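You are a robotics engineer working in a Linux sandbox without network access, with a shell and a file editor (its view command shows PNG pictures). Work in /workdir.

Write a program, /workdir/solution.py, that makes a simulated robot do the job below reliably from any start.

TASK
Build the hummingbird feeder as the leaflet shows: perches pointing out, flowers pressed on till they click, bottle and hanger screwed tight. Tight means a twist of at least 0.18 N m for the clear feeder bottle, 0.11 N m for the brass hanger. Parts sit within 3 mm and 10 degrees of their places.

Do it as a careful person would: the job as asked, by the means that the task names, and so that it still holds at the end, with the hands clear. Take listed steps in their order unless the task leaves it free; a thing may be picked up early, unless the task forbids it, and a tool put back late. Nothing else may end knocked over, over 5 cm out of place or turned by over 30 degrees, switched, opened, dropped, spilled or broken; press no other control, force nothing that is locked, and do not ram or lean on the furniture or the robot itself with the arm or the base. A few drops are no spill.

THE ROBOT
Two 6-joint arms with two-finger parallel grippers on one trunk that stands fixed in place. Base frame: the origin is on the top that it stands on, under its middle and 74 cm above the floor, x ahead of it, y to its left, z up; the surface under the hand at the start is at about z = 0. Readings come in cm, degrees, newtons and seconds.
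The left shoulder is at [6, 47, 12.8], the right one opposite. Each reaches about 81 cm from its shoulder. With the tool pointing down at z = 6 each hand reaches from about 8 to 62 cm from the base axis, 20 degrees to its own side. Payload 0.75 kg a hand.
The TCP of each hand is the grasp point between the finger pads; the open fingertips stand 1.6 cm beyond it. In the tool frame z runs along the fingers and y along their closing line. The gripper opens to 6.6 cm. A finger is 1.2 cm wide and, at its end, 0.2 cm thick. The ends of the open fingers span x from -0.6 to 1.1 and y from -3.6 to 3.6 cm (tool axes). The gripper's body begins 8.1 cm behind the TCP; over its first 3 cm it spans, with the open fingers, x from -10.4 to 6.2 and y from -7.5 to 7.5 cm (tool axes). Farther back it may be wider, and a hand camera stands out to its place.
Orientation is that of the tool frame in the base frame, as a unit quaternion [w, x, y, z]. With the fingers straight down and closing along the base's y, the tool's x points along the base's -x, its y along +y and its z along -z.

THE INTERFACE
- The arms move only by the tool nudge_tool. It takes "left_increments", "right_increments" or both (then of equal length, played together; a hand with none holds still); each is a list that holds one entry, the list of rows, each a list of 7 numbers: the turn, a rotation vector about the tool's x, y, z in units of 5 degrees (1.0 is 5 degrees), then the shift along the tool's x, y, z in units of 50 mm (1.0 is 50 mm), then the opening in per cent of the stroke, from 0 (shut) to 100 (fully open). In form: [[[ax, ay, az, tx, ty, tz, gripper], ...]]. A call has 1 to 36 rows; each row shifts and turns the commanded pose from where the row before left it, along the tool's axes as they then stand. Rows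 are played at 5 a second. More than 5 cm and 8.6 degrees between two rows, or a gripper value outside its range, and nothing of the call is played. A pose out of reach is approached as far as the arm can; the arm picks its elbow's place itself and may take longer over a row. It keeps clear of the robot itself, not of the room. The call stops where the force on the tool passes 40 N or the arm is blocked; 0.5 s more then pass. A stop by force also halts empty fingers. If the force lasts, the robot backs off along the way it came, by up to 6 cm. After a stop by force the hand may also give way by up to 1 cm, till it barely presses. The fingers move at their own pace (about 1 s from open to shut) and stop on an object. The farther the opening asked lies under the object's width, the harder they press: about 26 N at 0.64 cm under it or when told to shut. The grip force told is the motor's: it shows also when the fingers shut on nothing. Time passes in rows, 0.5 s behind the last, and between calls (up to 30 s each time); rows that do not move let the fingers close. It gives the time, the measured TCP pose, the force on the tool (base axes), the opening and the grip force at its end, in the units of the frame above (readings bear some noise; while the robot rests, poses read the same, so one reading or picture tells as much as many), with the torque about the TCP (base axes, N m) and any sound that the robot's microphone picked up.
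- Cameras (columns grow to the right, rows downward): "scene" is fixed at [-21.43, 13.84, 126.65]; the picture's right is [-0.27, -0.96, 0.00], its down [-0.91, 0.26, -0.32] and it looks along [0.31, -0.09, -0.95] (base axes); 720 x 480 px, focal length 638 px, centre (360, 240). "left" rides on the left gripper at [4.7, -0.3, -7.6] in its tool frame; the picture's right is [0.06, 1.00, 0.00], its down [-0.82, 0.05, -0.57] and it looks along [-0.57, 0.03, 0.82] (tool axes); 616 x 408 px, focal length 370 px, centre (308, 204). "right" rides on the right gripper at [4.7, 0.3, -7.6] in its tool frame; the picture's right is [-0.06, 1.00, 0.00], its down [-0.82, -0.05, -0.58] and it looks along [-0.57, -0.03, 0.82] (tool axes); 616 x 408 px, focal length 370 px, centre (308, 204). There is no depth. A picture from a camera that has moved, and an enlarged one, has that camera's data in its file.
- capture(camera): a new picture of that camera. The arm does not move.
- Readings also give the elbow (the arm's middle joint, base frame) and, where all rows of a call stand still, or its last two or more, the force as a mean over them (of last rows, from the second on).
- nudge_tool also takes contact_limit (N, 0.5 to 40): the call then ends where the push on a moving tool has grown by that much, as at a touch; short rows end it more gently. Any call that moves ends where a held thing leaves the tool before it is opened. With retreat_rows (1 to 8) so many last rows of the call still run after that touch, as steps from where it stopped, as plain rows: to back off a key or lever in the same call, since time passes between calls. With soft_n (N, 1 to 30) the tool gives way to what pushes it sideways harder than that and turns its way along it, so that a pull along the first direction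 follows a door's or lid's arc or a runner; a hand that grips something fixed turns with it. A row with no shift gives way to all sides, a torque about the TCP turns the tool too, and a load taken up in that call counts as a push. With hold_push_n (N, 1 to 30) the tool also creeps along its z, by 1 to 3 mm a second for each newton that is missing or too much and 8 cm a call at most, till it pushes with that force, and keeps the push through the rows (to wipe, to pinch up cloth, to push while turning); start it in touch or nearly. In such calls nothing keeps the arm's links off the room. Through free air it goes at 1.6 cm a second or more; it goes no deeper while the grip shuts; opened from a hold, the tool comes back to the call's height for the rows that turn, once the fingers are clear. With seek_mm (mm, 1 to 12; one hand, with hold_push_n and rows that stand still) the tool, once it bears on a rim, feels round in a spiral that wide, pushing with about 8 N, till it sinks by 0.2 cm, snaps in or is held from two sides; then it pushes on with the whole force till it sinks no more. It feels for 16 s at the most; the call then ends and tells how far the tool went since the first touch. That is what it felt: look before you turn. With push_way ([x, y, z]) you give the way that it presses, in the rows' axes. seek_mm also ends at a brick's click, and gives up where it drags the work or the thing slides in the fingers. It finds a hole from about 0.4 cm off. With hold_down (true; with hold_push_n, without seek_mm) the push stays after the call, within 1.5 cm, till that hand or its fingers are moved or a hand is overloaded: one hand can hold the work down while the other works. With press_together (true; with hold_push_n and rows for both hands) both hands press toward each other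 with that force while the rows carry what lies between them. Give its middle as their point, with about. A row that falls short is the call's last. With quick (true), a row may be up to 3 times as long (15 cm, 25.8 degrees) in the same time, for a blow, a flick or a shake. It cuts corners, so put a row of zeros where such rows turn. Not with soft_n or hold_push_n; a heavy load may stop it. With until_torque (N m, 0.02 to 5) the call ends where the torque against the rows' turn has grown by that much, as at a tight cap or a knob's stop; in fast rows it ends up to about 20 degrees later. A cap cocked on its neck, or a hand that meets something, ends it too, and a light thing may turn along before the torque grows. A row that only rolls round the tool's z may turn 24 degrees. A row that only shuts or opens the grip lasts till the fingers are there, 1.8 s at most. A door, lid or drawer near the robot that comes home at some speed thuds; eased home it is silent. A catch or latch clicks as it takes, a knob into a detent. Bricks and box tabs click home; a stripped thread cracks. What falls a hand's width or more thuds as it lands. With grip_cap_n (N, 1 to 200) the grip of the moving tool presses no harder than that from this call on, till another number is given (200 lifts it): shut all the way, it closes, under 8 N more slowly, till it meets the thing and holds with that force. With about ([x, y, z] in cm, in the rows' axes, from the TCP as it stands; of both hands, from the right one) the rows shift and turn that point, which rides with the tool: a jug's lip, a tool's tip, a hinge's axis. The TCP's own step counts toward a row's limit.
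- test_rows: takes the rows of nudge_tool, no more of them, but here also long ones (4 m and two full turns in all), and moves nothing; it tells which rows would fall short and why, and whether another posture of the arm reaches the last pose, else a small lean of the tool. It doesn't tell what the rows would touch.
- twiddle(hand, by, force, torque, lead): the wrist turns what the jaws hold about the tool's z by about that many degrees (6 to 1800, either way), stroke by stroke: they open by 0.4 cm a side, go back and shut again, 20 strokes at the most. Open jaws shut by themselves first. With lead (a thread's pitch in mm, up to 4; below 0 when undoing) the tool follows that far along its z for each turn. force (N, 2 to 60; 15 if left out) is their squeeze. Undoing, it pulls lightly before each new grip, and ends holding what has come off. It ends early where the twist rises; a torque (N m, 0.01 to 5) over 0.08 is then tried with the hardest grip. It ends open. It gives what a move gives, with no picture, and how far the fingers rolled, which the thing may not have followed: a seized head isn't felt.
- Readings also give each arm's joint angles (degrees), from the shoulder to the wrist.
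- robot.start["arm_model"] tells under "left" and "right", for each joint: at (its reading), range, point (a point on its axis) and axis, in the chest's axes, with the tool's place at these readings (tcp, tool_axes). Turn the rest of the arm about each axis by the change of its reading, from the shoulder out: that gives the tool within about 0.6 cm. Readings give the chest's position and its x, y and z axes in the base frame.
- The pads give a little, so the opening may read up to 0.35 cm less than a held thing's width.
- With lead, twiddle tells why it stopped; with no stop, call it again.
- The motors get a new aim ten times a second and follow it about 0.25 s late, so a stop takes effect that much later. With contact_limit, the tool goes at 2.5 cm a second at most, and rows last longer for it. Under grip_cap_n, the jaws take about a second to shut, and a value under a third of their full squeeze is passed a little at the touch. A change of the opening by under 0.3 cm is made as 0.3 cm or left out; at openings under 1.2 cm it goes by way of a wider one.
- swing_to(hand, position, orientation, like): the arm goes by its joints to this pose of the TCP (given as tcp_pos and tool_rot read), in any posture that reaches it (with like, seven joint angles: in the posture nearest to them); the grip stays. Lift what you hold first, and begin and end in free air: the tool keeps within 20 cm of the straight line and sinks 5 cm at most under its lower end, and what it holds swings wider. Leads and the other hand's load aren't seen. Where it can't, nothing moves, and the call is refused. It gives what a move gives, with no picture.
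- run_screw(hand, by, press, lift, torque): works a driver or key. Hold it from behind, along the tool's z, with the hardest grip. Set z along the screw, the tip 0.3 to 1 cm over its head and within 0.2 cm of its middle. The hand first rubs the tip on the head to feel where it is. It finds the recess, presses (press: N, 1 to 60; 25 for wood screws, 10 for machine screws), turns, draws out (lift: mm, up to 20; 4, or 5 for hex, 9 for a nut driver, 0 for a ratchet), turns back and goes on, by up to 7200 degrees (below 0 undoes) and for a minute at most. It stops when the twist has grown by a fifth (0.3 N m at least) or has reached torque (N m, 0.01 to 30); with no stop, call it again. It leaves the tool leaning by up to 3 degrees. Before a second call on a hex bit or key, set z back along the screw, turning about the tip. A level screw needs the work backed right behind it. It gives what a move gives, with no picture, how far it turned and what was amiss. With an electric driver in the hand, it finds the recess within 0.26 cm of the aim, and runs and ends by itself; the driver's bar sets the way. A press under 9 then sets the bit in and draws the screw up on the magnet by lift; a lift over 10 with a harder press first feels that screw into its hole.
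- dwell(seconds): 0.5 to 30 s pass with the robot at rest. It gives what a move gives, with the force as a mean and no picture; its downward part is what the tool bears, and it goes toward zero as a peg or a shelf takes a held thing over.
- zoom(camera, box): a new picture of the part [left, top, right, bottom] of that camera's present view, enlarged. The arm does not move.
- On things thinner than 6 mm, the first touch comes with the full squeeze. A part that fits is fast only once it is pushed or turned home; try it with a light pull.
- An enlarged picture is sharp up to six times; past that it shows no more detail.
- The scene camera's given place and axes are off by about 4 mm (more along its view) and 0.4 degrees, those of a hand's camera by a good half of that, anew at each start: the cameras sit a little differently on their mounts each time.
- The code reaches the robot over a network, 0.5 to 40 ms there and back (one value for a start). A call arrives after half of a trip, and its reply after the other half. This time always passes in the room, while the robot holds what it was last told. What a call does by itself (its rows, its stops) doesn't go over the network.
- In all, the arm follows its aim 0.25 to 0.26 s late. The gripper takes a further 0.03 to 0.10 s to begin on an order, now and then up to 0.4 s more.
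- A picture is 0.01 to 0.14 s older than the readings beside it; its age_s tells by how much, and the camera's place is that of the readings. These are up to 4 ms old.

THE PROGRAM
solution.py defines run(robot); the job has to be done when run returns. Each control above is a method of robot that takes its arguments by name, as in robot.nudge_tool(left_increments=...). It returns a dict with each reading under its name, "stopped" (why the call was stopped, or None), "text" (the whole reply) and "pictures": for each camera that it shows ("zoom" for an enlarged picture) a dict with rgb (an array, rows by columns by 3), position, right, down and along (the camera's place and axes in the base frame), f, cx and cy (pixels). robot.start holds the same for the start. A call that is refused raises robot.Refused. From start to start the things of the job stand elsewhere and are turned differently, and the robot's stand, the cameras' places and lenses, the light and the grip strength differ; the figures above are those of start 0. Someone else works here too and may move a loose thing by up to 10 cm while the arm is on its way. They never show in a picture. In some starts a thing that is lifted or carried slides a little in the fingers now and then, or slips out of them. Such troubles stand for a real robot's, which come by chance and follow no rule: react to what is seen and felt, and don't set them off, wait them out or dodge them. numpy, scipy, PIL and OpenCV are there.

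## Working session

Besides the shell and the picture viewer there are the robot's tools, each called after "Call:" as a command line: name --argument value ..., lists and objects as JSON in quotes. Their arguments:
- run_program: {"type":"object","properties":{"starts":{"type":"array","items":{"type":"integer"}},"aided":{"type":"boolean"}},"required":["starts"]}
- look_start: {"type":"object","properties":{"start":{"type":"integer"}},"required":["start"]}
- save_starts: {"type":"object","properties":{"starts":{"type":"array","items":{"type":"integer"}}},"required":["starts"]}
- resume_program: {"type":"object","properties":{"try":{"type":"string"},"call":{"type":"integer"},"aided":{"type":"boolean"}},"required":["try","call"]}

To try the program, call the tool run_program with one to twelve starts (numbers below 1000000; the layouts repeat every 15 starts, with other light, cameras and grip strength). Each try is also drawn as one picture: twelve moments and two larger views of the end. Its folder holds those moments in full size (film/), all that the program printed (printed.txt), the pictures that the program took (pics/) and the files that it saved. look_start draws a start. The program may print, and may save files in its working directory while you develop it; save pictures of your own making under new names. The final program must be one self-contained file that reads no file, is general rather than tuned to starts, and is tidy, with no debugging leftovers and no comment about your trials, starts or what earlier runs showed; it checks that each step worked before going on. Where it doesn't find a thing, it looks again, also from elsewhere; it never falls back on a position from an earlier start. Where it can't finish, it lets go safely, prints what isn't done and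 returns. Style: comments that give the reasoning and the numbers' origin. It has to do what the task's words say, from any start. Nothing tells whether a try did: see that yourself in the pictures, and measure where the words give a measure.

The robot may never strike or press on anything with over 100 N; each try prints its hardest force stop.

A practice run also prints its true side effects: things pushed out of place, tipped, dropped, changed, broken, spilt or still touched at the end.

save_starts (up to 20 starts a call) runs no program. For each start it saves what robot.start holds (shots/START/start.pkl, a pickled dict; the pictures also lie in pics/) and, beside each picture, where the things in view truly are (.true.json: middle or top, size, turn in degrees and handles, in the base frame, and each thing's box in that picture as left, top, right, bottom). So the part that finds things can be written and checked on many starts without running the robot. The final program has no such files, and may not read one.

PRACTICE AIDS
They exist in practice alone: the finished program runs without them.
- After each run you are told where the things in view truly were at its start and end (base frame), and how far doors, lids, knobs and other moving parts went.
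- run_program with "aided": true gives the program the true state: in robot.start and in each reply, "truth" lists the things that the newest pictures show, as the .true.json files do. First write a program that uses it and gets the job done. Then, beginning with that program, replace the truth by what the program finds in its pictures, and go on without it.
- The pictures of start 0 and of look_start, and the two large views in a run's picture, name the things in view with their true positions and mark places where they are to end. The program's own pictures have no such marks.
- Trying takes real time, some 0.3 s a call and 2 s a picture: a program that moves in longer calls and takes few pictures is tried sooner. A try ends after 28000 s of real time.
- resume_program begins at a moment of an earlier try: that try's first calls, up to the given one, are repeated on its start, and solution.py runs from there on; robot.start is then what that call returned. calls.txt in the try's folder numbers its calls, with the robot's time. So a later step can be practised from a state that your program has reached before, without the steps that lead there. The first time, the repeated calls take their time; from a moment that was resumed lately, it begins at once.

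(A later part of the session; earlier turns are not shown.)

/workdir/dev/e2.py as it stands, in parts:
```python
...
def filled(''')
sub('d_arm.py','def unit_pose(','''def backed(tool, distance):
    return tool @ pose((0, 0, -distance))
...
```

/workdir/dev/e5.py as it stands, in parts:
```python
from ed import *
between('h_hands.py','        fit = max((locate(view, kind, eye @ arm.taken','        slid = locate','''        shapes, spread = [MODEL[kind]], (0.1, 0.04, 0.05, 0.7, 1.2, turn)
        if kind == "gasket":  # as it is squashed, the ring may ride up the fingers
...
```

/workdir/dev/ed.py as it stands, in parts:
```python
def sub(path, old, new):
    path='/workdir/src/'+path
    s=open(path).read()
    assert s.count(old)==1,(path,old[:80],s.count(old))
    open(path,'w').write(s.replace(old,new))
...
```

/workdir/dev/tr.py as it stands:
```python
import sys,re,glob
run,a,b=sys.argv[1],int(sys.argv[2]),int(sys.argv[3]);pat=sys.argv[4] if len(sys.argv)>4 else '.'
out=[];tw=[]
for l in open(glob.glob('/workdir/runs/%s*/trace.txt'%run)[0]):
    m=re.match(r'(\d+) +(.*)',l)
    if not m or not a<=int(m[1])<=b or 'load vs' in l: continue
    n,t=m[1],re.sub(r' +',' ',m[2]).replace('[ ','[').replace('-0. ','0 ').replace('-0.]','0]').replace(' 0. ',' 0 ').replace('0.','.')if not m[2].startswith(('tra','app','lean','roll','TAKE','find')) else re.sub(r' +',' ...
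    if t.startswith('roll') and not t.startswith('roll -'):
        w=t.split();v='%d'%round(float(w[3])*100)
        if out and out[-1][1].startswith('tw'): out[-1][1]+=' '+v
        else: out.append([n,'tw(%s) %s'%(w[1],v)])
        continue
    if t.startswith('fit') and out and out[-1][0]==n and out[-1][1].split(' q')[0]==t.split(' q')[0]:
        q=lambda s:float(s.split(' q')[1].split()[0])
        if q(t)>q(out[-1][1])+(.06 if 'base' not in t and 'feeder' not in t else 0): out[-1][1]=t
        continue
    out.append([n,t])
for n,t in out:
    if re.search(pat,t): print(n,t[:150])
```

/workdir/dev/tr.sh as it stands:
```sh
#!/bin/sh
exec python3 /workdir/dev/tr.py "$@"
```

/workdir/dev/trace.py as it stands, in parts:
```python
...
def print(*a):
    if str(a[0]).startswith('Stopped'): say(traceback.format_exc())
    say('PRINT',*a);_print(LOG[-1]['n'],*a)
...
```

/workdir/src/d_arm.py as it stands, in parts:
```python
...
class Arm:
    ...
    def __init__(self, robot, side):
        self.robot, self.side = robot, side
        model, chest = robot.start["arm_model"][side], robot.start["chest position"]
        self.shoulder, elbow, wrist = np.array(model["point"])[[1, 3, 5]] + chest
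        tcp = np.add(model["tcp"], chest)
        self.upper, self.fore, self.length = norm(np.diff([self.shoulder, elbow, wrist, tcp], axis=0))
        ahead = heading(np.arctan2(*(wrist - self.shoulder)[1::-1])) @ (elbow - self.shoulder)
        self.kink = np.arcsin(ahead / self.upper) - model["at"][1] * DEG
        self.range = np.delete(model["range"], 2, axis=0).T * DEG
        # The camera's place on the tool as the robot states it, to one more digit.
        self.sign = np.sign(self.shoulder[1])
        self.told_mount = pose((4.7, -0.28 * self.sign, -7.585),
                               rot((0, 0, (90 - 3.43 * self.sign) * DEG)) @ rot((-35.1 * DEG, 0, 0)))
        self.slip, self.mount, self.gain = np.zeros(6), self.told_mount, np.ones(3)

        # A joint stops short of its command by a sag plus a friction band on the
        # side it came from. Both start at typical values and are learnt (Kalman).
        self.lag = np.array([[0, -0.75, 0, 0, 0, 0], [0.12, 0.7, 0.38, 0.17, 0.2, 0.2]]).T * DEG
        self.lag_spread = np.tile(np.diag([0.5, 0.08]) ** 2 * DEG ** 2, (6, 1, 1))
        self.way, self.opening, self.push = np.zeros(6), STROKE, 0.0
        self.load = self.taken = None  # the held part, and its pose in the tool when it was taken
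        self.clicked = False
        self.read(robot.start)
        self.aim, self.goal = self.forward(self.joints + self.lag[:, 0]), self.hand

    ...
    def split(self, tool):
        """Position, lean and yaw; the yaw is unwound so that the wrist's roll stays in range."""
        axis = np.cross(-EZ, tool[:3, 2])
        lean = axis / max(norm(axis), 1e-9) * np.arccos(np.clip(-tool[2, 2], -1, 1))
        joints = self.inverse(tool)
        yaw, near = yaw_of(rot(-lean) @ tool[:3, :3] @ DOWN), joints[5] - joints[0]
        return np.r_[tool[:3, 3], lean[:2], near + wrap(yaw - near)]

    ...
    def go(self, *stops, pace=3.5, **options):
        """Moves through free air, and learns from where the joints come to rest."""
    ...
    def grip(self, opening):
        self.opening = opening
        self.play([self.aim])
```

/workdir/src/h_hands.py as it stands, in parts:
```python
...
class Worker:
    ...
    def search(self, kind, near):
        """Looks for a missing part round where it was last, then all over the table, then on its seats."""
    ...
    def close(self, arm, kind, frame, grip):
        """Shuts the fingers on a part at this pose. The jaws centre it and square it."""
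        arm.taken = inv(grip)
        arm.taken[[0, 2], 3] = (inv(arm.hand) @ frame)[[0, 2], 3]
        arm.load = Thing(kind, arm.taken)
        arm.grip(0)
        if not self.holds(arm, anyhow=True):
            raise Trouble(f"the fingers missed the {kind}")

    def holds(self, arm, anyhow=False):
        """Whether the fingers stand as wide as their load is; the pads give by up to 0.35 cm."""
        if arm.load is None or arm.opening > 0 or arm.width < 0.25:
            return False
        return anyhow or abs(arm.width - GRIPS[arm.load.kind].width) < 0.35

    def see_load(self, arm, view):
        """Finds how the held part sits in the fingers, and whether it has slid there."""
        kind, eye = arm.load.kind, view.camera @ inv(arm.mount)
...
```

Call:
run_program --starts '[125,127,128,129,130,132,133,134,141]'

```text
start 125: the program ran to its end; ended at 1007 s after 627 calls; force stops 0; side effects: none; picture: runs/043_start125/film.png
truly, at the start (base frame, cm): feeder base middle [17.0, 5.4, 2.0], turned -76.0 degrees; green perch middle [18.8, 21.4, 0.8], turned -119.0 degrees; green perch middle [15.4, 31.2, 0.8], turned -93.0 degrees; green perch middle [21.0, 39.5, 0.8], turned -68.0 degrees; green perch middle [34.8, 21.6, 0.8], turned -116.0 degrees; green perch middle [27.7, 22.7, 0.8], turned -76.0 degrees; black gasket middle [3.1, -17.2, 2.0], turned -60.0 degrees; red ant guard cup middle [20.6, -30.3, 1.0], turned -63.0 degrees; yellow flower middle [2.4, 20.6, 0.8], turned -115.0 degrees; yellow flower middle [2.9, 27.2, 0.8], turned -93.0 degrees; yellow flower middle [4.8, 35.4, 0.8], turned -96.0 degrees; yellow flower middle [-1.0, 12.7, 0.8], turned -75.0 degrees; yellow flower middle [10.4, 22.2, 0.8],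 turned -87.0 degrees; clear feeder bottle middle [19.4, -11.3, 7.1], turned -66.0 degrees; brass hanger middle [18.2, -18.8, 2.1], turned -75.0 degrees; leaflet middle [43.1, -7.1, 13.3], turned -91.0 degrees
truly, at the end (base frame, cm): feeder base middle [17.7, -3.5, 2.0], turned -151.0 degrees; green perch middle [23.8, 2.4, 1.6], turned 47.0 degrees; green perch middle [16.9, -12.6, 1.6], turned -98.0 degrees; green perch middle [13.8, 3.6, 1.6], turned 119.0 degrees; green perch middle [9.4, -5.6, 1.6], turned -169.0 degrees; red ant guard cup middle [17.9, -4.0, 14.8], turned -59.0 degrees; yellow flower middle [15.7, 0.1, 3.0], turned 137.0 degrees; yellow flower middle [22.1, -5.9, 3.0], turned -7.0 degrees; yellow flower middle [17.4, -8.5, 3.0], turned 64.0 degrees; yellow flower middle [21.1, -0.6, 3.0], turned -7.0 degrees; yellow flower middle [13.4, -4.9, 3.0], turned -151.0 degrees; clear feeder bottle middle [17.9, -4.0, 9.7], turned -67.0 degrees; brass hanger middle [17.9, -4.0, 17.9], turned 138.0 degrees
242 Trouble: the flower is no longer where it was.
627 The feeder is built.

start 127: the program ran to its end; ended at 998 s after 667 calls; force stops 0; side effects: none; picture: runs/043_start127/film.png
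truly, at the start (base frame, cm): feeder base middle [14.1, -0.4, 2.0], turned -87.0 degrees; green perch middle [15.9, 19.8, 0.8], turned -106.0 degrees; green perch middle [19.9, 29.9, 0.8], turned -54.0 degrees; green perch middle [23.3, 21.2, 0.8], turned -68.0 degrees; green perch middle [32.7, 22.7, 0.8], turned -128.0 degrees; black gasket middle [2.0, -16.6, 2.0], turned -103.0 degrees; red ant guard cup middle [16.6, -28.0, 1.0], turned -95.0 degrees; yellow flower middle [5.7, 12.5, 0.8], turned -56.0 degrees; yellow flower middle [12.2, 13.8, 0.8], turned -65.0 degrees; yellow flower middle [-0.6, 29.7, 0.8], turned -78.0 degrees; yellow flower middle [-1.7, 17.2, 0.8], turned -120.0 degrees; yellow flower middle [5.2, 18.2, 0.8], turned -114.0 degrees; clear feeder bottle middle [14.4, -18.7, 7.1], turned -76.0 degrees; leaflet middle [40.0, -6.6, 13.3], turned -91.0 degrees
truly, at the end (base frame, cm): feeder base middle [16.8, -3.3, 2.0], turned -112.0 degrees; green perch middle [17.9, 5.1, 1.6], turned 86.0 degrees; green perch middle [9.2, -0.3, 1.6], turned 158.0 degrees; green perch middle [25.7, -1.4, 1.6], turned 14.0 degrees; green perch middle [11.7, -10.1, 1.6], turned -130.0 degrees; red ant guard cup middle [17.2, -3.5, 14.8], turned -82.0 degrees; yellow flower middle [14.3, -7.0, 3.0], turned -40.0 degrees; yellow flower middle [17.6, 1.1, 3.0], turned 101.0 degrees; yellow flower middle [19.7, -7.4, 3.0], turned 32.0 degrees; yellow flower middle [21.7, -2.4, 3.0], turned 32.0 degrees; yellow flower middle [13.0, -1.7, 3.0], turned 177.0 degrees; clear feeder bottle middle [17.3, -3.5, 9.7], turned -100.0 degrees; brass hanger middle [17.3, -3.5, 17.9], turned 178.0 degrees
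270 Trouble: the flower will not go on.
667 The feeder is built.

start 128: the program ran to its end; ended at 989 s after 655 calls; force stops 0; side effects: none; picture: runs/043_start128/film.png
truly, at the start (base frame, cm): feeder base middle [15.5, -2.8, 2.0], turned 87.0 degrees; green perch middle [3.7, -12.3, 0.8], turned 93.0 degrees; green perch middle [11.2, -28.6, 0.8], turned 95.0 degrees; green perch middle [17.5, -38.0, 0.8], turned 105.0 degrees; green perch middle [6.8, -19.7, 0.8], turned 120.0 degrees; green perch middle [4.4, -32.5, 0.8], turned 98.0 degrees; black gasket middle [25.7, 15.6, 2.0], turned 100.0 degrees; red ant guard cup middle [20.9, 31.7, 1.0], turned 105.0 degrees; yellow flower middle [27.8, -15.4, 0.8], turned 81.0 degrees; yellow flower middle [31.4, -25.7, 0.8], turned 87.0 degrees; yellow flower middle [32.2, -20.2, 0.8], turned 95.0 degrees; yellow flower middle [17.7, -15.7, 0.8], turned 106.0 degrees; yellow flower middle [19.4, -24.4, 0.8], turned 105.0 degrees; clear feeder bottle middle [14.8, 18.3, 7.1], turned 86.0 degrees; brass hanger middle [27.4, 29.6, 2.1], turned 97.0 degrees; gasket rest middle [25.7, 15.6, 0.9], turned 100.0 degrees
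truly, at the end (base frame, cm): feeder base middle [17.0, 3.5, 2.0], turned -141.0 degrees; green perch middle [17.8, -5.6, 1.6], turned -87.0 degrees; green perch middle [25.7, 0.8, 1.6], turned -15.0 degrees; green perch middle [22.0, 10.3, 1.6], turned 57.0 degrees; green perch middle [9.2, -0.1, 1.6], turned -159.0 degrees; red ant guard cup middle [17.3, 3.1, 14.8], turned 84.0 degrees; yellow flower middle [13.0, 1.4, 3.0], turned 148.0 degrees; yellow flower middle [17.6, -1.5, 3.0], turned 3.0 degrees; yellow flower middle [21.8, 1.9, 3.0], turned 75.0 degrees; yellow flower middle [19.8, 6.9, 3.0], turned 148.0 degrees; yellow flower middle [14.4, 6.6, 3.0], turned -141.0 degrees; clear feeder bottle middle [17.3, 3.0, 9.7], turned 55.0 degrees; brass hanger middle [17.3, 3.0, 17.9], turned 116.0 degrees; gasket rest middle [25.8, 15.6, 0.9], turned 100.0 degrees
655 The feeder is built.

start 129: the program ran to its end; ended at 908 s after 591 calls; force stops 0; side effects: none; picture: runs/043_start129/film.png
truly, at the start (base frame, cm): feeder base middle [16.7, 4.3, 2.0], turned -99.0 degrees; green perch middle [20.6, 18.1, 0.8], turned -123.0 degrees; green perch middle [20.7, 30.7, 0.8], turned -84.0 degrees; green perch middle [27.9, 19.8, 0.8], turned -78.0 degrees; green perch middle [28.2, 32.5, 0.8], turned -98.0 degrees; black gasket middle [6.8, -16.3, 2.0], turned -58.0 degrees; red ant guard cup middle [26.9, -19.6, 1.0], turned -86.0 degrees; yellow flower middle [0.1, 14.0, 0.8], turned -116.0 degrees; yellow flower middle [3.1, 24.7, 0.8], turned -101.0 degrees; clear feeder bottle middle [21.3, -11.4, 7.1], turned -96.0 degrees; brass hanger middle [-2.4, -18.6, 2.1], turned -103.0 degrees; leaflet middle [43.2,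 14.6, 13.3], turned -94.0 degrees
truly, at the end (base frame, cm): feeder base middle [15.0, 0.9, 2.0], turned -73.0 degrees; green perch middle [23.7, -1.7, 1.6], turned -18.0 degrees; green perch middle [10.5, 8.1, 1.6], turned 126.0 degrees; green perch middle [20.6, 8.0, 1.6], turned 54.0 degrees; green perch middle [7.2, -1.6, 1.6], turned -163.0 degrees; green perch middle [15.3, -7.6, 1.6], turned -91.0 degrees; black gasket middle [15.4, 1.0, 2.4], turned 50.0 degrees; red ant guard cup middle [15.5, 1.0, 14.8], turned -34.0 degrees; yellow flower middle [15.4, -3.6, 3.0], turned -72.0 degrees; yellow flower middle [11.1, -0.3, 3.0], turned -145.0 degrees; yellow flower middle [19.8, -0.4, 3.0], turned 143.0 degrees; yellow flower middle [12.8, 4.8, 3.0], turned 143.0 degrees; yellow flower middle [18.2, 4.8, 3.0], turned 72.0 degrees; clear feeder bottle middle [15.5, 1.1, 9.7], turned -51.0 degrees; brass hanger middle [15.5, 1.1, 17.9], turned -143.0 degrees; leaflet middle [43.2, 14.6, 13.3], turned -94.0 degrees
591 The feeder is built.

start 130: the program ran to its end; ended at 1032 s after 657 calls; force stops 0; side effects: none; picture: runs/043_start130/film.png
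truly, at the start (base frame, cm): feeder base middle [16.1, 7.1, 2.0], turned -98.0 degrees; green perch middle [18.3, 21.9, 0.8], turned -94.0 degrees; green perch middle [20.8, 28.5, 0.8], turned -74.0 degrees; green perch middle [22.5, 39.8, 0.8], turned -66.0 degrees; green perch middle [27.1, 20.7, 0.8], turned -79.0 degrees; green perch middle [38.5, 25.0, 0.8], turned -67.0 degrees; black gasket middle [9.1, -9.8, 2.0], turned -104.0 degrees; red ant guard cup middle [9.8, -21.6, 1.0], turned -87.0 degrees; yellow flower middle [-0.3, 9.9, 0.8], turned -69.0 degrees; yellow flower middle [3.6, 26.3, 0.8], turned -120.0 degrees; yellow flower middle [9.9, 34.5, 0.8], turned -115.0 degrees; yellow flower middle [4.0, 20.9, 0.8], turned -93.0 degrees; yellow flower middle [8.9, 24.6, 0.8], turned -83.0 degrees; clear feeder bottle middle [17.8, -19.4, 7.1], turned -103.0 degrees; brass hanger middle [-1.1, -23.5, 2.1], turned -99.0 degrees; leaflet middle [45.1, -7.8, 13.3], turned -103.0 degrees
truly, at the end (base frame, cm): feeder base middle [23.2, -1.6, 2.0], turned 134.0 degrees; green perch middle [30.4, -6.1, 1.6], turned -28.0 degrees; green perch middle [21.3, -10.4, 1.6], turned -100.0 degrees; green perch middle [29.1, 4.0, 1.6], turned 44.0 degrees; green perch middle [14.2, -3.1, 1.6], turned -172.0 degrees; green perch middle [19.1, 5.9, 1.6], turned 116.0 degrees; red ant guard cup middle [22.8, -1.9, 14.8], turned 112.0 degrees; yellow flower middle [26.8, -4.1, 3.0], turned 133.0 degrees; yellow flower middle [26.1, 1.3, 3.0], turned 62.0 degrees; yellow flower middle [18.2, -2.5, 3.0], turned -155.0 degrees; yellow flower middle [20.8, 2.2, 3.0], turned 134.0 degrees; yellow flower middle [22.0, -6.5, 3.0], turned -81.0 degrees; clear feeder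 bottle middle [22.8, -1.9, 9.7], turned 148.0 degrees; brass hanger middle [22.8, -1.9, 17.9], turned 65.0 degrees
430 Trouble: the cup sticks on its way down.
468 Trouble: the hanger is no longer where it was.
657 The feeder is built.

start 132: the program ran to its end; ended at 926 s after 599 calls; force stops 0; side effects: none; picture: runs/043_start132/film.png
truly, at the start (base frame, cm): feeder base middle [17.4, -0.3, 2.0], turned -87.0 degrees; green perch middle [18.2, 17.2, 0.8], turned -94.0 degrees; green perch middle [10.0, 28.6, 0.8], turned -113.0 degrees; green perch middle [29.0, 34.1, 0.8], turned -85.0 degrees; green perch middle [34.5, 14.7, 0.8], turned -90.0 degrees; green perch middle [41.0, 14.4, 0.8], turned -99.0 degrees; black gasket middle [1.2, -12.4, 2.0], turned -85.0 degrees; red ant guard cup middle [16.0, -33.5, 1.0], turned -101.0 degrees; yellow flower middle [-0.1, 16.1, 0.8], turned -67.0 degrees; yellow flower middle [3.1, 8.7, 0.8], turned -127.0 degrees; yellow flower middle [-1.3, 22.9, 0.8], turned -72.0 degrees; yellow flower middle [8.5, 12.0, 0.8], turned -110.0 degrees; yellow flower middle [11.4, 22.5, 0.8], turned -102.0 degrees; clear feeder bottle middle [21.1, -13.9, 7.1], turned -99.0 degrees; brass hanger middle [14.1, -22.9, 2.1], turned -58.0 degrees; leaflet middle [46.3, -13.8, 13.3], turned -95.0 degrees
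truly, at the end (base frame, cm): feeder base middle [17.1, 0.3, 2.0], turned -109.0 degrees; green perch middle [25.8, 2.7, 1.6], turned 17.0 degrees; green perch middle [22.5, -7.0, 1.6], turned -55.0 degrees; green perch middle [17.6, 8.7, 1.6], turned 89.0 degrees; green perch middle [9.4, 2.9, 1.6], turned 161.0 degrees; green perch middle [12.4, -6.8, 1.6], turned -127.0 degrees; red ant guard cup middle [17.5, 0.0, 14.8], turned 65.0 degrees; yellow flower middle [17.6, 4.7, 3.0], turned 177.0 degrees; yellow flower middle [20.2, -3.7, 3.0], turned -110.0 degrees; yellow flower middle [13.2, 1.6, 3.0], turned 179.0 degrees; yellow flower middle [14.8, -3.6, 3.0], turned -109.0 degrees; yellow flower middle [22.0, 1.4, 3.0], turned 35.0 degrees; clear feeder bottle middle [17.6, 0.1, 9.7], turned -117.0 degrees; brass hanger middle [17.6, 0.1, 17.9], turned -178.0 degrees; leaflet middle [46.3, -13.8, 13.3], turned -95.0 degrees
250 Trouble: the flower did not click.
599 The feeder is built.

start 133: the program ran to its end; ended at 1158 s after 771 calls; force stops 0; side effects: none; picture: runs/043_start133/film.png
truly, at the start (base frame, cm): feeder base middle [14.4, 5.9, 2.0], turned -89.0 degrees; green perch middle [16.9, 20.7, 0.8], turned -99.0 degrees; green perch middle [17.4, 29.2, 0.8], turned -107.0 degrees; green perch middle [18.1, 35.8, 0.8], turned -83.0 degrees; green perch middle [27.1, 17.0, 0.8], turned -89.0 degrees; green perch middle [26.8, 34.3, 0.8], turned -72.0 degrees; black gasket middle [8.1, -8.1, 2.0], turned -81.0 degrees; red ant guard cup middle [13.9, -26.6, 1.0], turned -78.0 degrees; yellow flower middle [2.3, 10.1, 0.8], turned -122.0 degrees; yellow flower middle [-0.2, 25.5, 0.8], turned -104.0 degrees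; yellow flower middle [3.4, 33.6, 0.8], turned -108.0 degrees; yellow flower middle [7.3, 20.6, 0.8], turned -104.0 degrees; yellow flower middle [7.6, 26.5, 0.8], turned -82.0 degrees; clear feeder bottle middle [18.3, -7.9, 7.1], turned -91.0 degrees; brass hanger middle [-1.9, -24.4, 2.1], turned -129.0 degrees; leaflet middle [45.4, 3.5, 13.3], turned -100.0 degrees
truly, at the end (base frame, cm): feeder base middle [22.4, -0.3, 2.0], turned 112.0 degrees; green perch middle [17.3, -7.8, 1.6], turned -122.0 degrees; green perch middle [13.6, 1.7, 1.6], turned 166.0 degrees; green perch middle [21.3, 8.1, 1.6], turned 94.0 degrees; green perch middle [27.5, -7.2, 1.6], turned -50.0 degrees; green perch middle [30.0, 2.7, 1.6], turned 22.0 degrees; red ant guard cup middle [21.9, -0.5, 14.8], turned 40.0 degrees; yellow flower middle [26.2, 1.2, 3.0], turned -33.0 degrees; yellow flower middle [19.5, -4.4, 3.0], turned -104.0 degrees; yellow flower middle [17.5, 0.6, 3.0], turned 111.0 degrees; yellow flower middle [24.9, -4.1, 3.0], turned -31.0 degrees; yellow flower middle [21.6, 4.1, 3.0], turned 113.0 degrees; clear feeder bottle middle [21.9, -0.5, 9.7], turned 18.0 degrees; brass hanger middle [21.9, -0.5, 17.9], turned 42.0 degrees
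771 The feeder is built.

start 134: the program ran to its end; ended at 691 s after 417 calls; force stops 3, the hardest at 48 N; side effects: none; picture: runs/043_start134/film.png
truly, at the start (base frame, cm): feeder base middle [15.0, 1.5, 2.0], turned -99.0 degrees; green perch middle [16.4, 19.7, 0.8], turned -106.0 degrees; green perch middle [19.1, 28.3, 0.8], turned -78.0 degrees; green perch middle [19.7, 41.5, 0.8], turned -101.0 degrees; green perch middle [24.3, 17.8, 0.8], turned -77.0 degrees; green perch middle [30.7, 30.9, 0.8], turned -72.0 degrees; black gasket middle [5.4, -18.5, 2.0], turned -84.0 degrees; red ant guard cup middle [22.4, -29.4, 1.0], turned -75.0 degrees; yellow flower middle [-0.4, 14.3, 0.8], turned -64.0 degrees; yellow flower middle [-0.3, 26.4, 0.8], turned -106.0 degrees; yellow flower middle [2.9, 31.9, 0.8], turned -72.0 degrees; yellow flower middle [10.0, 13.9, 0.8], turned -86.0 degrees; yellow flower middle [10.6, 29.4, 0.8], turned -124.0 degrees; clear feeder bottle middle [16.6, -18.8, 7.1], turned -66.0 degrees; brass hanger middle [1.6, -29.4, 2.1], turned -110.0 degrees; leaflet middle [47.2, 0.5, 13.3], turned -100.0 degrees
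truly, at the end (base frame, cm): feeder base middle [18.3, -3.7, 2.0], turned -98.0 degrees; green perch middle [15.0, -11.5, 1.6], turned -116.0 degrees; green perch middle [17.3, 4.7, 1.6], turned 100.0 degrees; green perch middle [25.1, -9.8, 1.6], turned -44.0 degrees; green perch middle [26.5, 0.3, 1.6], turned 28.0 degrees; green perch middle [10.3, -2.5, 1.6], turned 172.0 degrees; black gasket middle [18.9, -3.9, 2.4], turned -126.0 degrees; red ant guard cup middle [22.4, -29.4, 1.0], turned -75.0 degrees; yellow flower middle [18.0, 0.7, 3.0], turned -170.0 degrees; yellow flower middle [22.9, -1.6, 3.0], turned 46.0 degrees; yellow flower middle [22.2, -7.0, 3.0], turned -27.0 degrees; yellow flower middle [14.3, -3.1, 3.0], turned -171.0 degrees; yellow flower middle [16.8, -7.9, 3.0], turned 117.0 degrees; clear feeder bottle middle [32.5, -22.0, 2.8], turned -111.0 degrees; brass hanger middle [1.6, -29.4, 2.1], turned -110.0 degrees
106 Trouble: the perch is no longer where it was.
230 Trouble: the flower did not click.
391 Trouble: the right arm was stopped: stopped in row 4 (right hand): the held thing left the tool; the commanded pose is now the measured one.
398 Trouble: the right arm was stopped: stopped in row 5 (right hand): the force on the tool passed its limit at 48 N (the readings are from after the stop); the commanded pose is now the measured one.
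405 Trouble: the right arm was stopped: stopped in row 5 (right hand): the force on the tool passed its limit at 43 N (the readings are from after the stop); the commanded pose is now the measured one.
412 Trouble: the right arm was stopped: stopped in row 5 (right hand): the force on the tool passed its limit at 41 N (the readings are from after the stop); the commanded pose is now the measured one.
412 Stopped: Trouble("the hand can't get clear")
417 Not built in: 1 x bottle, 1 x cup, 1 x hanger.

start 141: the program ran to its end; ended at 1151 s after 739 calls; force stops 0; side effects: none; picture: runs/043_start141/film.png
truly, at the start (base frame, cm): feeder base middle [16.7, 2.2, 2.0], turned -79.0 degrees; green perch middle [17.8, 19.6, 0.8], turned -118.0 degrees; green perch middle [12.6, 32.3, 0.8], turned -84.0 degrees; green perch middle [19.0, 42.2, 0.8], turned -71.0 degrees; green perch middle [27.7, 22.2, 0.8], turned -77.0 degrees; green perch middle [23.2, 33.8, 0.8], turned -92.0 degrees; black gasket middle [3.8, -15.9, 2.0], turned -64.0 degrees; red ant guard cup middle [10.1, -25.4, 1.0], turned -55.0 degrees; yellow flower middle [-1.2, 7.5, 0.8], turned -73.0 degrees; yellow flower middle [4.4, 20.1, 0.8], turned -71.0 degrees; yellow flower middle [-0.6, 32.3, 0.8], turned -71.0 degrees; yellow flower middle [0.5, 12.4, 0.8], turned -115.0 degrees; yellow flower middle [18.1, 25.6, 0.8], turned -95.0 degrees; clear feeder bottle middle [19.4, -15.4, 7.1], turned -104.0 degrees; brass hanger middle [-1.0, -28.5, 2.1], turned -93.0 degrees
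truly, at the end (base frame, cm): feeder base middle [18.3, -0.3, 2.0], turned 116.0 degrees; green perch middle [23.8, -6.8, 1.6], turned -46.0 degrees; green perch middle [25.6, 3.3, 1.6], turned 26.0 degrees; green perch middle [16.7, 8.1, 1.6], turned 98.0 degrees; green perch middle [13.7, -8.2, 1.6], turned -118.0 degrees; green perch middle [9.3, 1.0, 1.6], turned 170.0 degrees; red ant guard cup middle [17.8, -0.6, 14.8], turned -85.0 degrees; yellow flower middle [15.6, -4.6, 3.0], turned -171.0 degrees; yellow flower middle [17.2, 4.0, 3.0], turned 115.0 degrees; yellow flower middle [21.0, -3.9, 3.0], turned 44.0 degrees; yellow flower middle [13.3, 0.3, 3.0], turned 116.0 degrees; clear feeder bottle middle [17.8, -0.5, 9.7], turned -110.0 degrees; brass hanger middle [17.8, -0.5, 17.9], turned -131.0 degrees
362 Trouble: the flower did not click.
554 Trouble: the hanger has slid in the fingers.
739 The feeder is built.
```

```bash
cd /workdir; dev/tr.sh 043_start134 380 420 | cut -c1-190
```

```text
380 fit gasket q.62 [-.4 .2 0 -.2 -.2 0 ]
380 fit base q.98 [-.2 -.5 0 0 -.1 .1]
380 miss .05
382 grip 1.3 w 1.3 .1
384 fit base q.85 [.1 -.2 .2 0 -.1 -.1]
384 fit gasket q.59 [-.6 -.1 -1. 0 . 0 ]
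384 ADD bottle cpu 92
384 TAKE bottle right [15.81 -18.72] pitch 0 lean 0
385 travel right p[15.8 -18.8 15.7] e[0.4 -0.8 2.7] F[3.2 9.3 0.8] w6.59 yaw 60
386 fit bottle q.91 [.8 .2 .3 0 0 0 ]
388 approach x1 p[15.9 -18.7 11.1] e[0.4 -0.2 -0.6] F[-0.6 0.6 4.3] w6.59
389 lean 0 p[15.9 -18.7 10.4] e[0.8 -0.8 -1. ] F[0. 1.2 4.5] w6.59
390 grip 0 w 5.42 28.1
391 !! stopped in row 4 (right hand): the held thing left the tool; the commanded pose is now the measured one head pan, tilt: [1.1, 68.8] | stopped in ro
391 PRINT Trouble: the right arm was stopped: stopped in row 4 (right hand): the held thing left the tool; the commanded pose is now the measured one.
391 RECOVER
394 travel right p[25.2 -14.9 20.2] e[-2. 0.8 0.1] F[-6.3 -9.6 -5.3] w0.67 yaw 30
395 fit base q.86 [. -.5 0 0 0 .1]
396 fit bottle q.35 [4.2 .4 0 .4 -1.3 0 ]
397 travel right p[25.8 -20. 13.6] e[-1.8 0.6 2.5] F[4.4 7.5 2.1] w0.67 yaw 45
398 !! stopped in row 5 (right hand): the force on the tool passed its limit at 48 N (the readings are from after the stop); the commanded pose is now the
398 PRINT Trouble: the right arm was stopped: stopped in row 5 (right hand): the force on the tool passed its limit at 48 N (the readings are from after t
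398 RECOVER
401 travel right p[25.4 -15. 20.2] e[0.1 -0. 0.3] F[-5.2 -9.8 -4.8] w0.67 yaw 30
402 fit base q.85 [-.2 .2 .1 0 0 0 ]
403 fit bottle q.28 [0 .1 0 -.3 -.5 0 ]
404 travel right p[26. -18.1 13.3] e[-0.3 -0.5 0.2] F[6. 9.3 0.2] w0.67 yaw 90
405 !! stopped in row 5 (right hand): the force on the tool passed its limit at 43 N (the readings are from after the stop); the commanded pose is now the
405 PRINT Trouble: the right arm was stopped: stopped in row 5 (right hand): the force on the tool passed its limit at 43 N (the readings are from after t
405 RECOVER
408 travel right p[25.7 -15.1 20.1] e[3.1 -1.3 -0.6] F[-6.5 -9.3 -4.7] w0.69 yaw 30
409 fit base q.83 [-.1 -.2 0 0 0 0 ]
410 fit bottle q.31 [-.4 .1 -.1 -.4 -.3 0 ]
411 travel right p[25.9 -19.9 13.4] e[-0.7 0.9 0.5] F[6.2 9.2 0.5] w0.69 yaw 0
412 !! stopped in row 5 (right hand): the force on the tool passed its limit at 41 N (the readings are from after the stop); the commanded pose is now the
412 PRINT Trouble: the right arm was stopped: stopped in row 5 (right hand): the force on the tool passed its limit at 41 N (the readings are from after t
412 Traceback (most recent call last):
412 PRINT Stopped: Trouble("the hand can't get clear")
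413 !! stopped in row 4 (right hand): the force on the tool changed by as much as was asked; the commanded pose now lies on the row's line, as far along a
415 grip 6.6 w 6.59 .1
417 travel right p[29.9 -46.9 29.8] e[-1.2 1.1 -2.1] F[-6. 0.9 -6.4] w6.59 yaw 0
417 PRINT Not built in: 1 x bottle, 1 x cup, 1 x hanger.
417 END cpu 96
```

View /workdir/runs/043_start134/film.png

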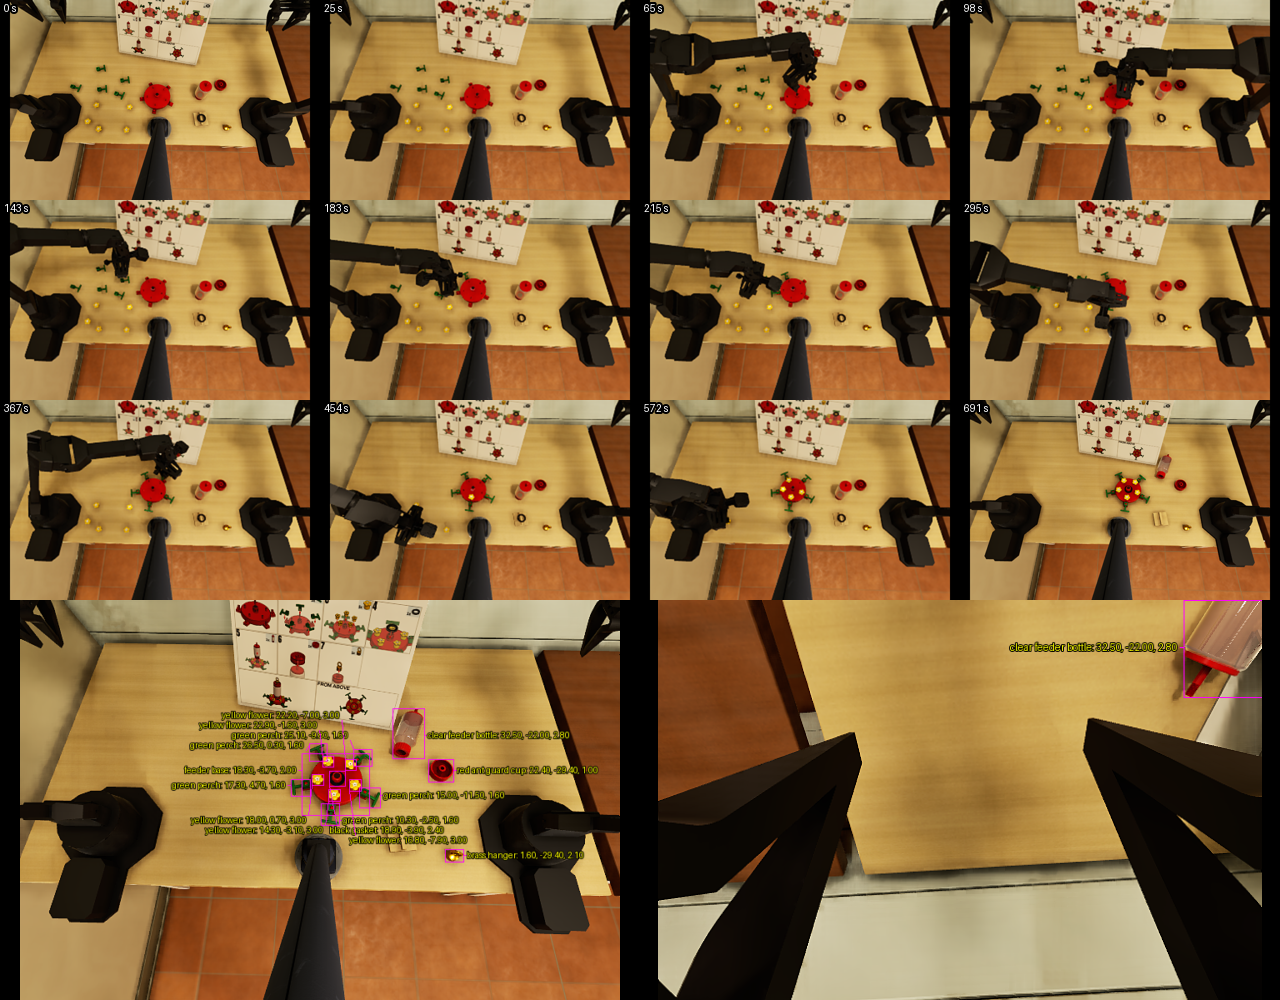

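```bash
cd /workdir/dev; python3 - <<'EOF'
from ed import *
sub('h_hands.py','''        arm.grip(0)
        if not self.holds(arm, anyhow=True):''','''        arm.grip(0)
        arm.first_width = arm.width
        if not self.holds(arm, anyhow=True):''')
sub('h_hands.py','''        """Whether the fingers stand as wide as their load is; the pads give by up to 0.35 cm."""
        if arm.load is None or arm.opening > 0 or arm.width < 0.25:
''','''        """Whether the fingers stand as wide as their load is; the pads give by up to 0.35 cm.

        A part that slips out falls faster than they shut. If they catch it by a thin end, it
        stands on something already, and is best let go.
        """
        if arm.load is None or arm.opening > 0 or arm.width < max(0.25, arm.first_width / 2):
''')
sub('d_arm.py','''        self.clicked = False
''','''        self.first_width, self.clicked = 0.0, False  # of the fingers on that part; whether it has clicked
''')
EOF
cd ..; for a in "042_start131 270 292" "043_start132 241 262" "043_start134 222 242"  "043_start141 352 375"; do set -- $a; echo == $1; dev/tr.sh $1 $2 $3 | cut -c1-130 | grep -vE "fit base|travel|RECOVER|ADD"; done
```

```text
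== 042_start131
270 fit flower q.81 [.7 -.5 1.9 -.4 -1.6 1.3]
270 miss .21
272 approach x2 p[23.7 -0.3 5.2] e[-0.4 -0.1 0.7] F[1.4 -3.5 3. ] w2.23
273 fit flower q.83 [0 0 .1 -.1 0 .5]
273 miss .02
274 lean 0 p[23.8 -0.4 4.8] e[-0.1 -0.8 4.6] F[2. -1.5 9.8] w2.25
275 lean 4 p[23.8 -0.2 4. ] e[0.1 0.8 -3.6] F[-1.61 3.47 4.93] w2.23
276 lean 4 p[23.8 -0.2 3.9] e[0.3 0.6 0.1] F[2.1 -2.6 9.1] w2.23
277 lean 10 p[23.8 -0.2 3.9] e[0.2 0.5 -0.6] F[2.96 -6.28 15.24] w2.23
278 lean 15 p[23.8 -0.2 3.8] e[0.1 0.4 -0.7] F[-3.32 5.64 16.18] w2.23
279 lean 20 p[23.8 -0.2 3.8] e[-0.1 0.4 -0.7] F[0.85 -4.11 21.43] w2.23
279 PRINT Trouble: the flower did not click.
281 grip 3.8 w 3.83 .2
286 fit flower q.90 [-.1 .1 .6 -.1 0 -1.4]
290 approach x3 p[23.5 -0.6 4.5] e[1. 0.5 0.3] F[-0.8 1.8 2.9] w3.80
291 grip 0 w 2.45 25.2
292 lean 4 p[23.5 -0.6 4.4] e[0.4 -0.2 0.3] F[0.7 0.4 9.43] w2.45
== 043_start132
241 fit flower q.86 [.1 -.1 .4 .1 .3 -.3]
241 miss .08
244 approach x3 p[17.1 -1.5 5.7] e[-0.4 -0.3 -0.2] F[-0.1 -1. 3.4] w2.42
245 fit flower q.84 [.1 -.1 .4 .1 .4 -.4]
245 miss .05
246 lean 0 p[17.1 -1.5 4.9] e[0.1 -0.4 0.5] F[0.8 -0.5 3.9] w2.42
247 lean 4 p[17.1 -1.5 4.5] e[-0.4 -0.4 1.1] F[-1.37 5.83 6.62] w2.42
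248 lean 10 p[17.1 -1.5 4.5] e[-0.3 -0.3 1. ] F[0.57 0.66 11.83] w2.42
249 lean 15 p[17.1 -1.5 4.5] e[-0.3 -0.3 0.9] F[0.8 -1.58 15.23] w2.42
250 lean 20 p[17.1 -1.5 4.4] e[-0.3 -0.3 0.8] F[1.91 -7.08 18.57] w2.42
250 PRINT Trouble: the flower did not click.
251 !! None heard: snap
252 grip 3.8 w 3.81 .0
257 fit flower q.93 [-.3 -.1 1.1 0 -.1 0 ]
259 approach x1 p[17.5 -1.2 4.5] e[0. 0.2 -0.1] F[0.4 -1.1 4.1] w3.81
260 grip 0 w 2.45 33.3
261 lean 4 p[17.5 -1.2 4.4] e[-0.1 -0. 0.6] F[-1.17 9.04 7.61] w2.45
== 043_start134
224 approach x3 p[12.7 4.2 5.7] e[-0.1 0.1 0.7] F[0.4 -1.1 2.9] w2.46
225 fit flower q.80 [0 0 .1 0 -.2 -.4]
225 miss .03
226 lean 0 p[12.6 4.2 4.9] e[-0.8 0.3 1.4] F[0.5 -1.8 4.7] w2.46
227 lean 4 p[12.6 4.2 4.4] e[-1.1 0.2 0.8] F[0.15 -0.51 7.9 ] w2.46
228 lean 10 p[12.6 4.2 4.4] e[-1.1 0.2 0.7] F[0.39 -0.97 9. ] w2.46
229 lean 15 p[12.6 4.2 4.4] e[-1.1 0.2 0.7] F[0.62 -0.65 9.28] w2.46
230 lean 20 p[12.6 4.2 4.4] e[-1.1 0.2 0.8] F[0.28 -0.38 9.26] w2.46
230 PRINT Trouble: the flower did not click.
232 grip 3.8 w 3.84 .1
237 fit flower q.94 [.2 -.4 1.2 .1 0 -3.6]
240 approach x2 p[13.5 3.7 4.7] e[-0.4 0.4 1.2] F[0.4 -1. 4.1] w3.80
241 grip 0 w 2.44 27.6
242 lean 4 p[13.5 3.7 4.6] e[-1.1 0.6 1.6] F[0.24 -0.96 9.24] w2.44
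== 043_start141
352 fit flower q.46 [0 .1 .1 0 .2 .1]
352 miss .11
356 approach x4 p[17.1 -2.5 5.2] e[-0.1 -0.2 -0. ] F[0. -0.8 4.3] w2.21
357 fit flower q.45 [0 0 .1 0 .1 .2]
357 miss .05
358 lean 0 p[17.1 -2.5 4.3] e[-0.8 0. -0.6] F[0.5 -2.7 3.8] w2.21
359 lean 4 p[17.1 -2.6 4.1] e[-0.7 -1.3 2.4] F[1.55 -6.21 12.45] w2.21
360 lean 10 p[17.1 -2.6 4.1] e[-0.6 -1.2 2.2] F[0.35 0.19 11.61] w2.21
361 lean 15 p[17.1 -2.6 4.1] e[-0.6 -1.1 2. ] F[0.56 -0.31 15.03] w2.21
362 lean 20 p[17.1 -2.5 4.1] e[-0.8 -0.6 1.9] F[0.52 1.17 16.5 ] w2.21
362 PRINT Trouble: the flower did not click.
364 grip 3.8 w 3.81 .1
369 fit flower q.92 [.5 -.3 1.2 0 . 6.4]
371 approach x1 p[17. -2.3 4.6] e[0.8 0.6 0. ] F[0.4 -0.6 4. ] w3.81
372 grip 0 w 2.41 28.4
373 lean 4 p[16.9 -2.3 4.4] e[0.2 0.5 -0.3] F[0.12 0.51 8.27] w2.41
374 lean 10 p[16.9 -2.3 4.4] e[0.2 0.5 -0.4] F[0.75 -3.03 13.38] w2.41
375 lean 15 p[16.9 -2.3 4.4] e[0.2 0.6 -0.5] F[-0.5 1.42 15.26] w2.41
```

```bash
cd /workdir; dev/tr.sh 043_start127 218 272 | cut -c1-130 | grep -vE "fit base|RECOVER|ADD|approach"; python3 dev/fits.py 043_start127 2 229 238 >/dev/null
```

```text
222 fit flower q.90 [-.1 0 .1 0 -.3 .1]
222 miss .07
223 lean 0 p[12.6 1.1 5. ] e[-0.9 -1.3 5.2] F[1.2 -5.6 14.2] w2.27
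226 fit flower q.92 [0 0 0 0 -.1 .2]
226 miss .07
230 fit flower q.92 [0 0 .1 0 -.2 .1]
230 miss .10
232 fit flower q.92 [-.1 0 .2 0 -.2 .1]
232 miss .13
234 fit flower q.92 [0 0 .1 .1 -.2 0 ]
234 miss .06
235 lean 0 p[12.6 0.9 5. ] e[-0.1 -0.8 4.8] F[2. -4.2 13. ] w2.27
236 lean 4 p[12.6 0.9 5. ] e[-0.1 -1. 4.7] F[-0.25 0.39 13.26] w2.27
239 fit flower q.91 [-.1 0 .1 0 .1 .1]
239 miss .12
244 fit flower q.91 [-.1 0 .1 0 0 .1]
244 miss .06
245 lean 0 p[12.6 0.6 5.1] e[-0.1 -2.1 5.9] F[1.2 -4.1 14.8] w2.27
248 fit flower q.90 [-.1 0 .1 -.1 .1 .1]
248 miss .11
252 fit flower q.92 [-.1 0 .2 0 .1 .1]
252 miss .04
253 lean 0 p[12.7 0.7 4.9] e[-0.3 -0.2 4. ] F[0.6 -0.9 11.7] w2.27
254 lean 4 p[12.7 0.7 4.9] e[-0.3 -0.5 3.9] F[-1.17 5.37 11.09] w2.27
257 fit flower q.92 [-.2 0 .2 0 .2 .1]
257 miss .19
259 fit flower q.90 [-.1 0 .2 0 .3 0 ]
259 miss .04
260 lean 0 p[12.7 0.5 5.1] e[0. -1.1 5.5] F[1.8 -3.5 14.5] w2.27
263 fit flower q.87 [-.1 0 .2 -.1 .3 .2]
263 miss .11
265 fit flower q.90 [-.2 0 .3 0 .3 .1]
265 miss .04
266 lean 0 p[12.6 0.6 5. ] e[-0.3 -1. 4.5] F[1.7 -1.9 11.2] w2.27
267 lean 4 p[12.6 0.6 4.9] e[-0.2 -1.1 4.3] F[1.69 -3.83 14.2 ] w2.27
270 fit flower q.88 [-.2 -.1 .2 -.1 .6 .2]
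270 miss .28
270 PRINT Trouble: the flower will not go on.Traceback (most recent call last):
  File "/workdir/dev/fits.py", line 15, in <module>
    v,e=get(int(a.rstrip('r')));im=Image.fromarray(np.clip(v.rgb,0,255).astype(np.uint8));last={}
        ~~~^^^^^^^^^^^^^^^^^^^^
  File "/workdir/dev/fits.py", line 9, in get
    e=L[n];A=arms[e['kw']['camera']];A.__dict__.update(e['state']);p=dict(e['r']['pictures'][A.side]);p['rgb']=cv2.imdecode(p['rgb'],1)
                  ~~~~~~~^^^^^^^^^^
KeyError: 'camera'
```

```bash
cd /workdir; for f in runs/04[123]*/trace.txt; do awk -v f=$f '/ADD/{k=$3} /TAKE/{if(n>1)s=s" "kk":"n; n=0; kk=$3} /lean 0 /{n++} END{if(n>1)s=s" "kk":"n; print substr(f,6,12), s}' $f; done | sed 's/ [a-z]*:2\b//g'
```

```text
041_start112  perch:3 flower:4 flower:5
041_start113  flower:3
041_start114  flower:3
041_start115 
041_start116  flower:3
041_start117 
041_start118 
041_start119  flower:5
042_start112  flower:5 flower:4
042_start117 
042_start120  flower:3
042_start121 
042_start122 
042_start123  flower:3
042_start124  flower:7
042_start125 
042_start126  flower:7 flower:3
042_start131  perch:3
043_start125 
043_start127  flower:7
043_start128 
043_start129 
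043_start130  flower:3
043_start132 
043_start133  flower:7 flower:5
043_start134  flower:3
043_start141 
```

```bash
cd /workdir; cat > dev/flstat.py <<'EOF'
import re,glob,sys
for f in sorted(sum([glob.glob('/workdir/runs/%s*/trace.txt'%a) for a in sys.argv[1:]],[])):
    cur=None;out=[]
    for l in open(f):
        if ' TAKE ' in l or ' ADD ' in l or 'END' in l:
            if cur and cur['n']>=2: out.append(cur)
            cur=None
        if ' TAKE flower' in l: cur=dict(call=l.split()[0],pitch=re.search(r'pitch (\S+)',l)[1],n=0,w=0,ld=None)
        if cur:
            if ' lean 0 ' in l: cur['n']+=1
            m=re.search(r'grip 0 w (\S+)',l)
            if m: cur['w']=float(m[1])
            if 'fit flower' in l and cur['w'] and cur['ld'] is None and 0: pass
    print(f[14:26],' '.join('%s:p%s,w%.2f,%s'%(c['call'],c['pitch'].replace('-0','0'),c['w'],'ok' if c['n']==2 else 'X%d'%(c['n']-2)) for c in out))
EOF
python3 dev/flstat.py 041 042 043; python3 dev/fits.py 043_start127 2 222 234 >/dev/null
```

```text
041_start112 204:p0,w2.42,X2 251:p0,w2.42,ok 280:p-10,w2.28,X3 332:p0,w2.43,ok 359:p0,w2.11,ok
041_start113 209:p0,w2.45,ok 231:p0,w2.41,ok 257:p0,w2.41,ok 279:p0,w2.41,X1 311:p0,w2.09,ok
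041_start114 172:p0,w2.43,X1 206:p0,w2.43,ok 227:p0,w2.27,ok 254:p-10,w2.43,ok 283:p-10,w2.08,ok
041_start115 191:p0,w2.31,ok 212:p0,w2.45,ok 233:p0,w2.45,ok 256:p30,w2.45,ok 289:p30,w2.12,ok
041_start116 163:p0,w2.26,ok 188:p0,w2.45,ok 220:p0,w2.45,X1 265:p10,w2.45,ok 301:p30,w2.11,ok
041_start117 173:p0,w2.40,ok 197:p0,w2.34,ok 219:p0,w2.40,ok 240:p-10,w2.43,ok 262:p30,w2.11,ok
041_start118 192:p0,w2.41,ok 216:p0,w2.41,ok 239:p0,w2.41,ok 268:p10,w2.41,ok 295:p20,w2.44,ok
041_start119 210:p0,w2.42,ok 231:p0,w2.26,ok 259:p10,w2.45,ok 281:p-10,w2.26,X3 347:p10,w2.11,ok
042_start112 175:p0,w2.26,ok 210:p0,w2.42,ok 236:p0,w2.42,X3 307:p-10,w2.25,X2 372:p0,w2.11,ok
042_start117 175:p0,w2.43,ok 205:p0,w2.43,ok 231:p0,w2.40,ok 254:p-10,w2.43,ok 276:p30,w2.11,ok
042_start120 161:p0,w2.40,X1 194:p0,w2.42,ok 214:p10,w2.44,ok 238:p-10,w2.37,ok 262:p0,w2.10,ok
042_start121 152:p0,w2.41,ok 185:p0,w2.44,ok 208:p0,w2.44,ok 232:p0,w2.44,ok 261:p0,w2.12,ok
042_start122 198:p0,w2.42,ok 231:p0,w2.42,ok 263:p0,w2.44,ok 282:p-10,w2.40,ok 313:p10,w2.10,ok
042_start123 181:p0,w2.44,ok 203:p0,w2.41,ok 229:p0,w2.44,X1 280:p10,w2.44,ok 307:p30,w2.09,ok
042_start124 192:p0,w2.42,X5 262:p0,w2.42,ok 291:p0,w2.33,ok 314:p0,w2.42,ok 337:p10,w2.10,ok
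042_start125 171:p0,w2.26,ok 197:p0,w2.26,ok 219:p0,w2.42,ok 240:p0,w2.29,ok
042_start126 221:p0,w2.42,ok 276:p0,w2.42,ok 307:p-10,w2.29,X5 412:p0,w2.29,ok 455:p-10,w2.11,X1
042_start131 171:p0,w2.27,ok 196:p0,w2.43,ok 229:p0,w2.43,ok 259:p10,w2.36,ok 299:p30,w2.11,ok
043_start125 165:p0,w2.40,ok 193:p0,w2.40,ok 216:p0,w2.42,ok 260:p10,w2.42,ok 288:p30,w2.44,ok
043_start127 161:p0,w2.42,ok 182:p0,w2.29,ok 206:p-10,w2.27,X5 286:p0,w2.27,ok 310:p-10,w2.29,ok 331:p0,w2.11,ok
043_start128 195:p0,w2.43,ok 225:p0,w2.43,ok 250:p0,w2.43,ok 277:p0,w2.43,ok 302:p0,w2.08,ok
043_start129 151:p0,w2.44,ok 172:p0,w2.44,ok 193:p0,w2.44,ok 214:p-10,w2.42,ok 238:p-10,w2.11,ok
043_start130 154:p0,w2.41,ok 178:p0,w2.42,ok 203:p0,w2.42,ok 223:p30,w2.44,ok 243:p30,w2.11,X1
043_start132 161:p0,w2.42,ok 184:p0,w2.45,ok 206:p0,w2.42,ok 225:p-10,w2.42,ok 265:p30,w2.10,ok
043_start133 175:p0,w2.32,ok 204:p0,w2.24,X5 283:p0,w2.40,X3 350:p10,w2.43,ok 375:p20,w2.43,ok
043_start134 202:p0,w2.44,ok 249:p0,w2.44,X1 282:p0,w2.42,ok 309:p0,w2.44,ok 332:p10,w2.10,ok
043_start141 211:p0,w2.41,ok 241:p0,w2.45,ok 270:p-10,w2.28,ok 292:p10,w2.45,ok 336:p-10,w2.35,ok
```

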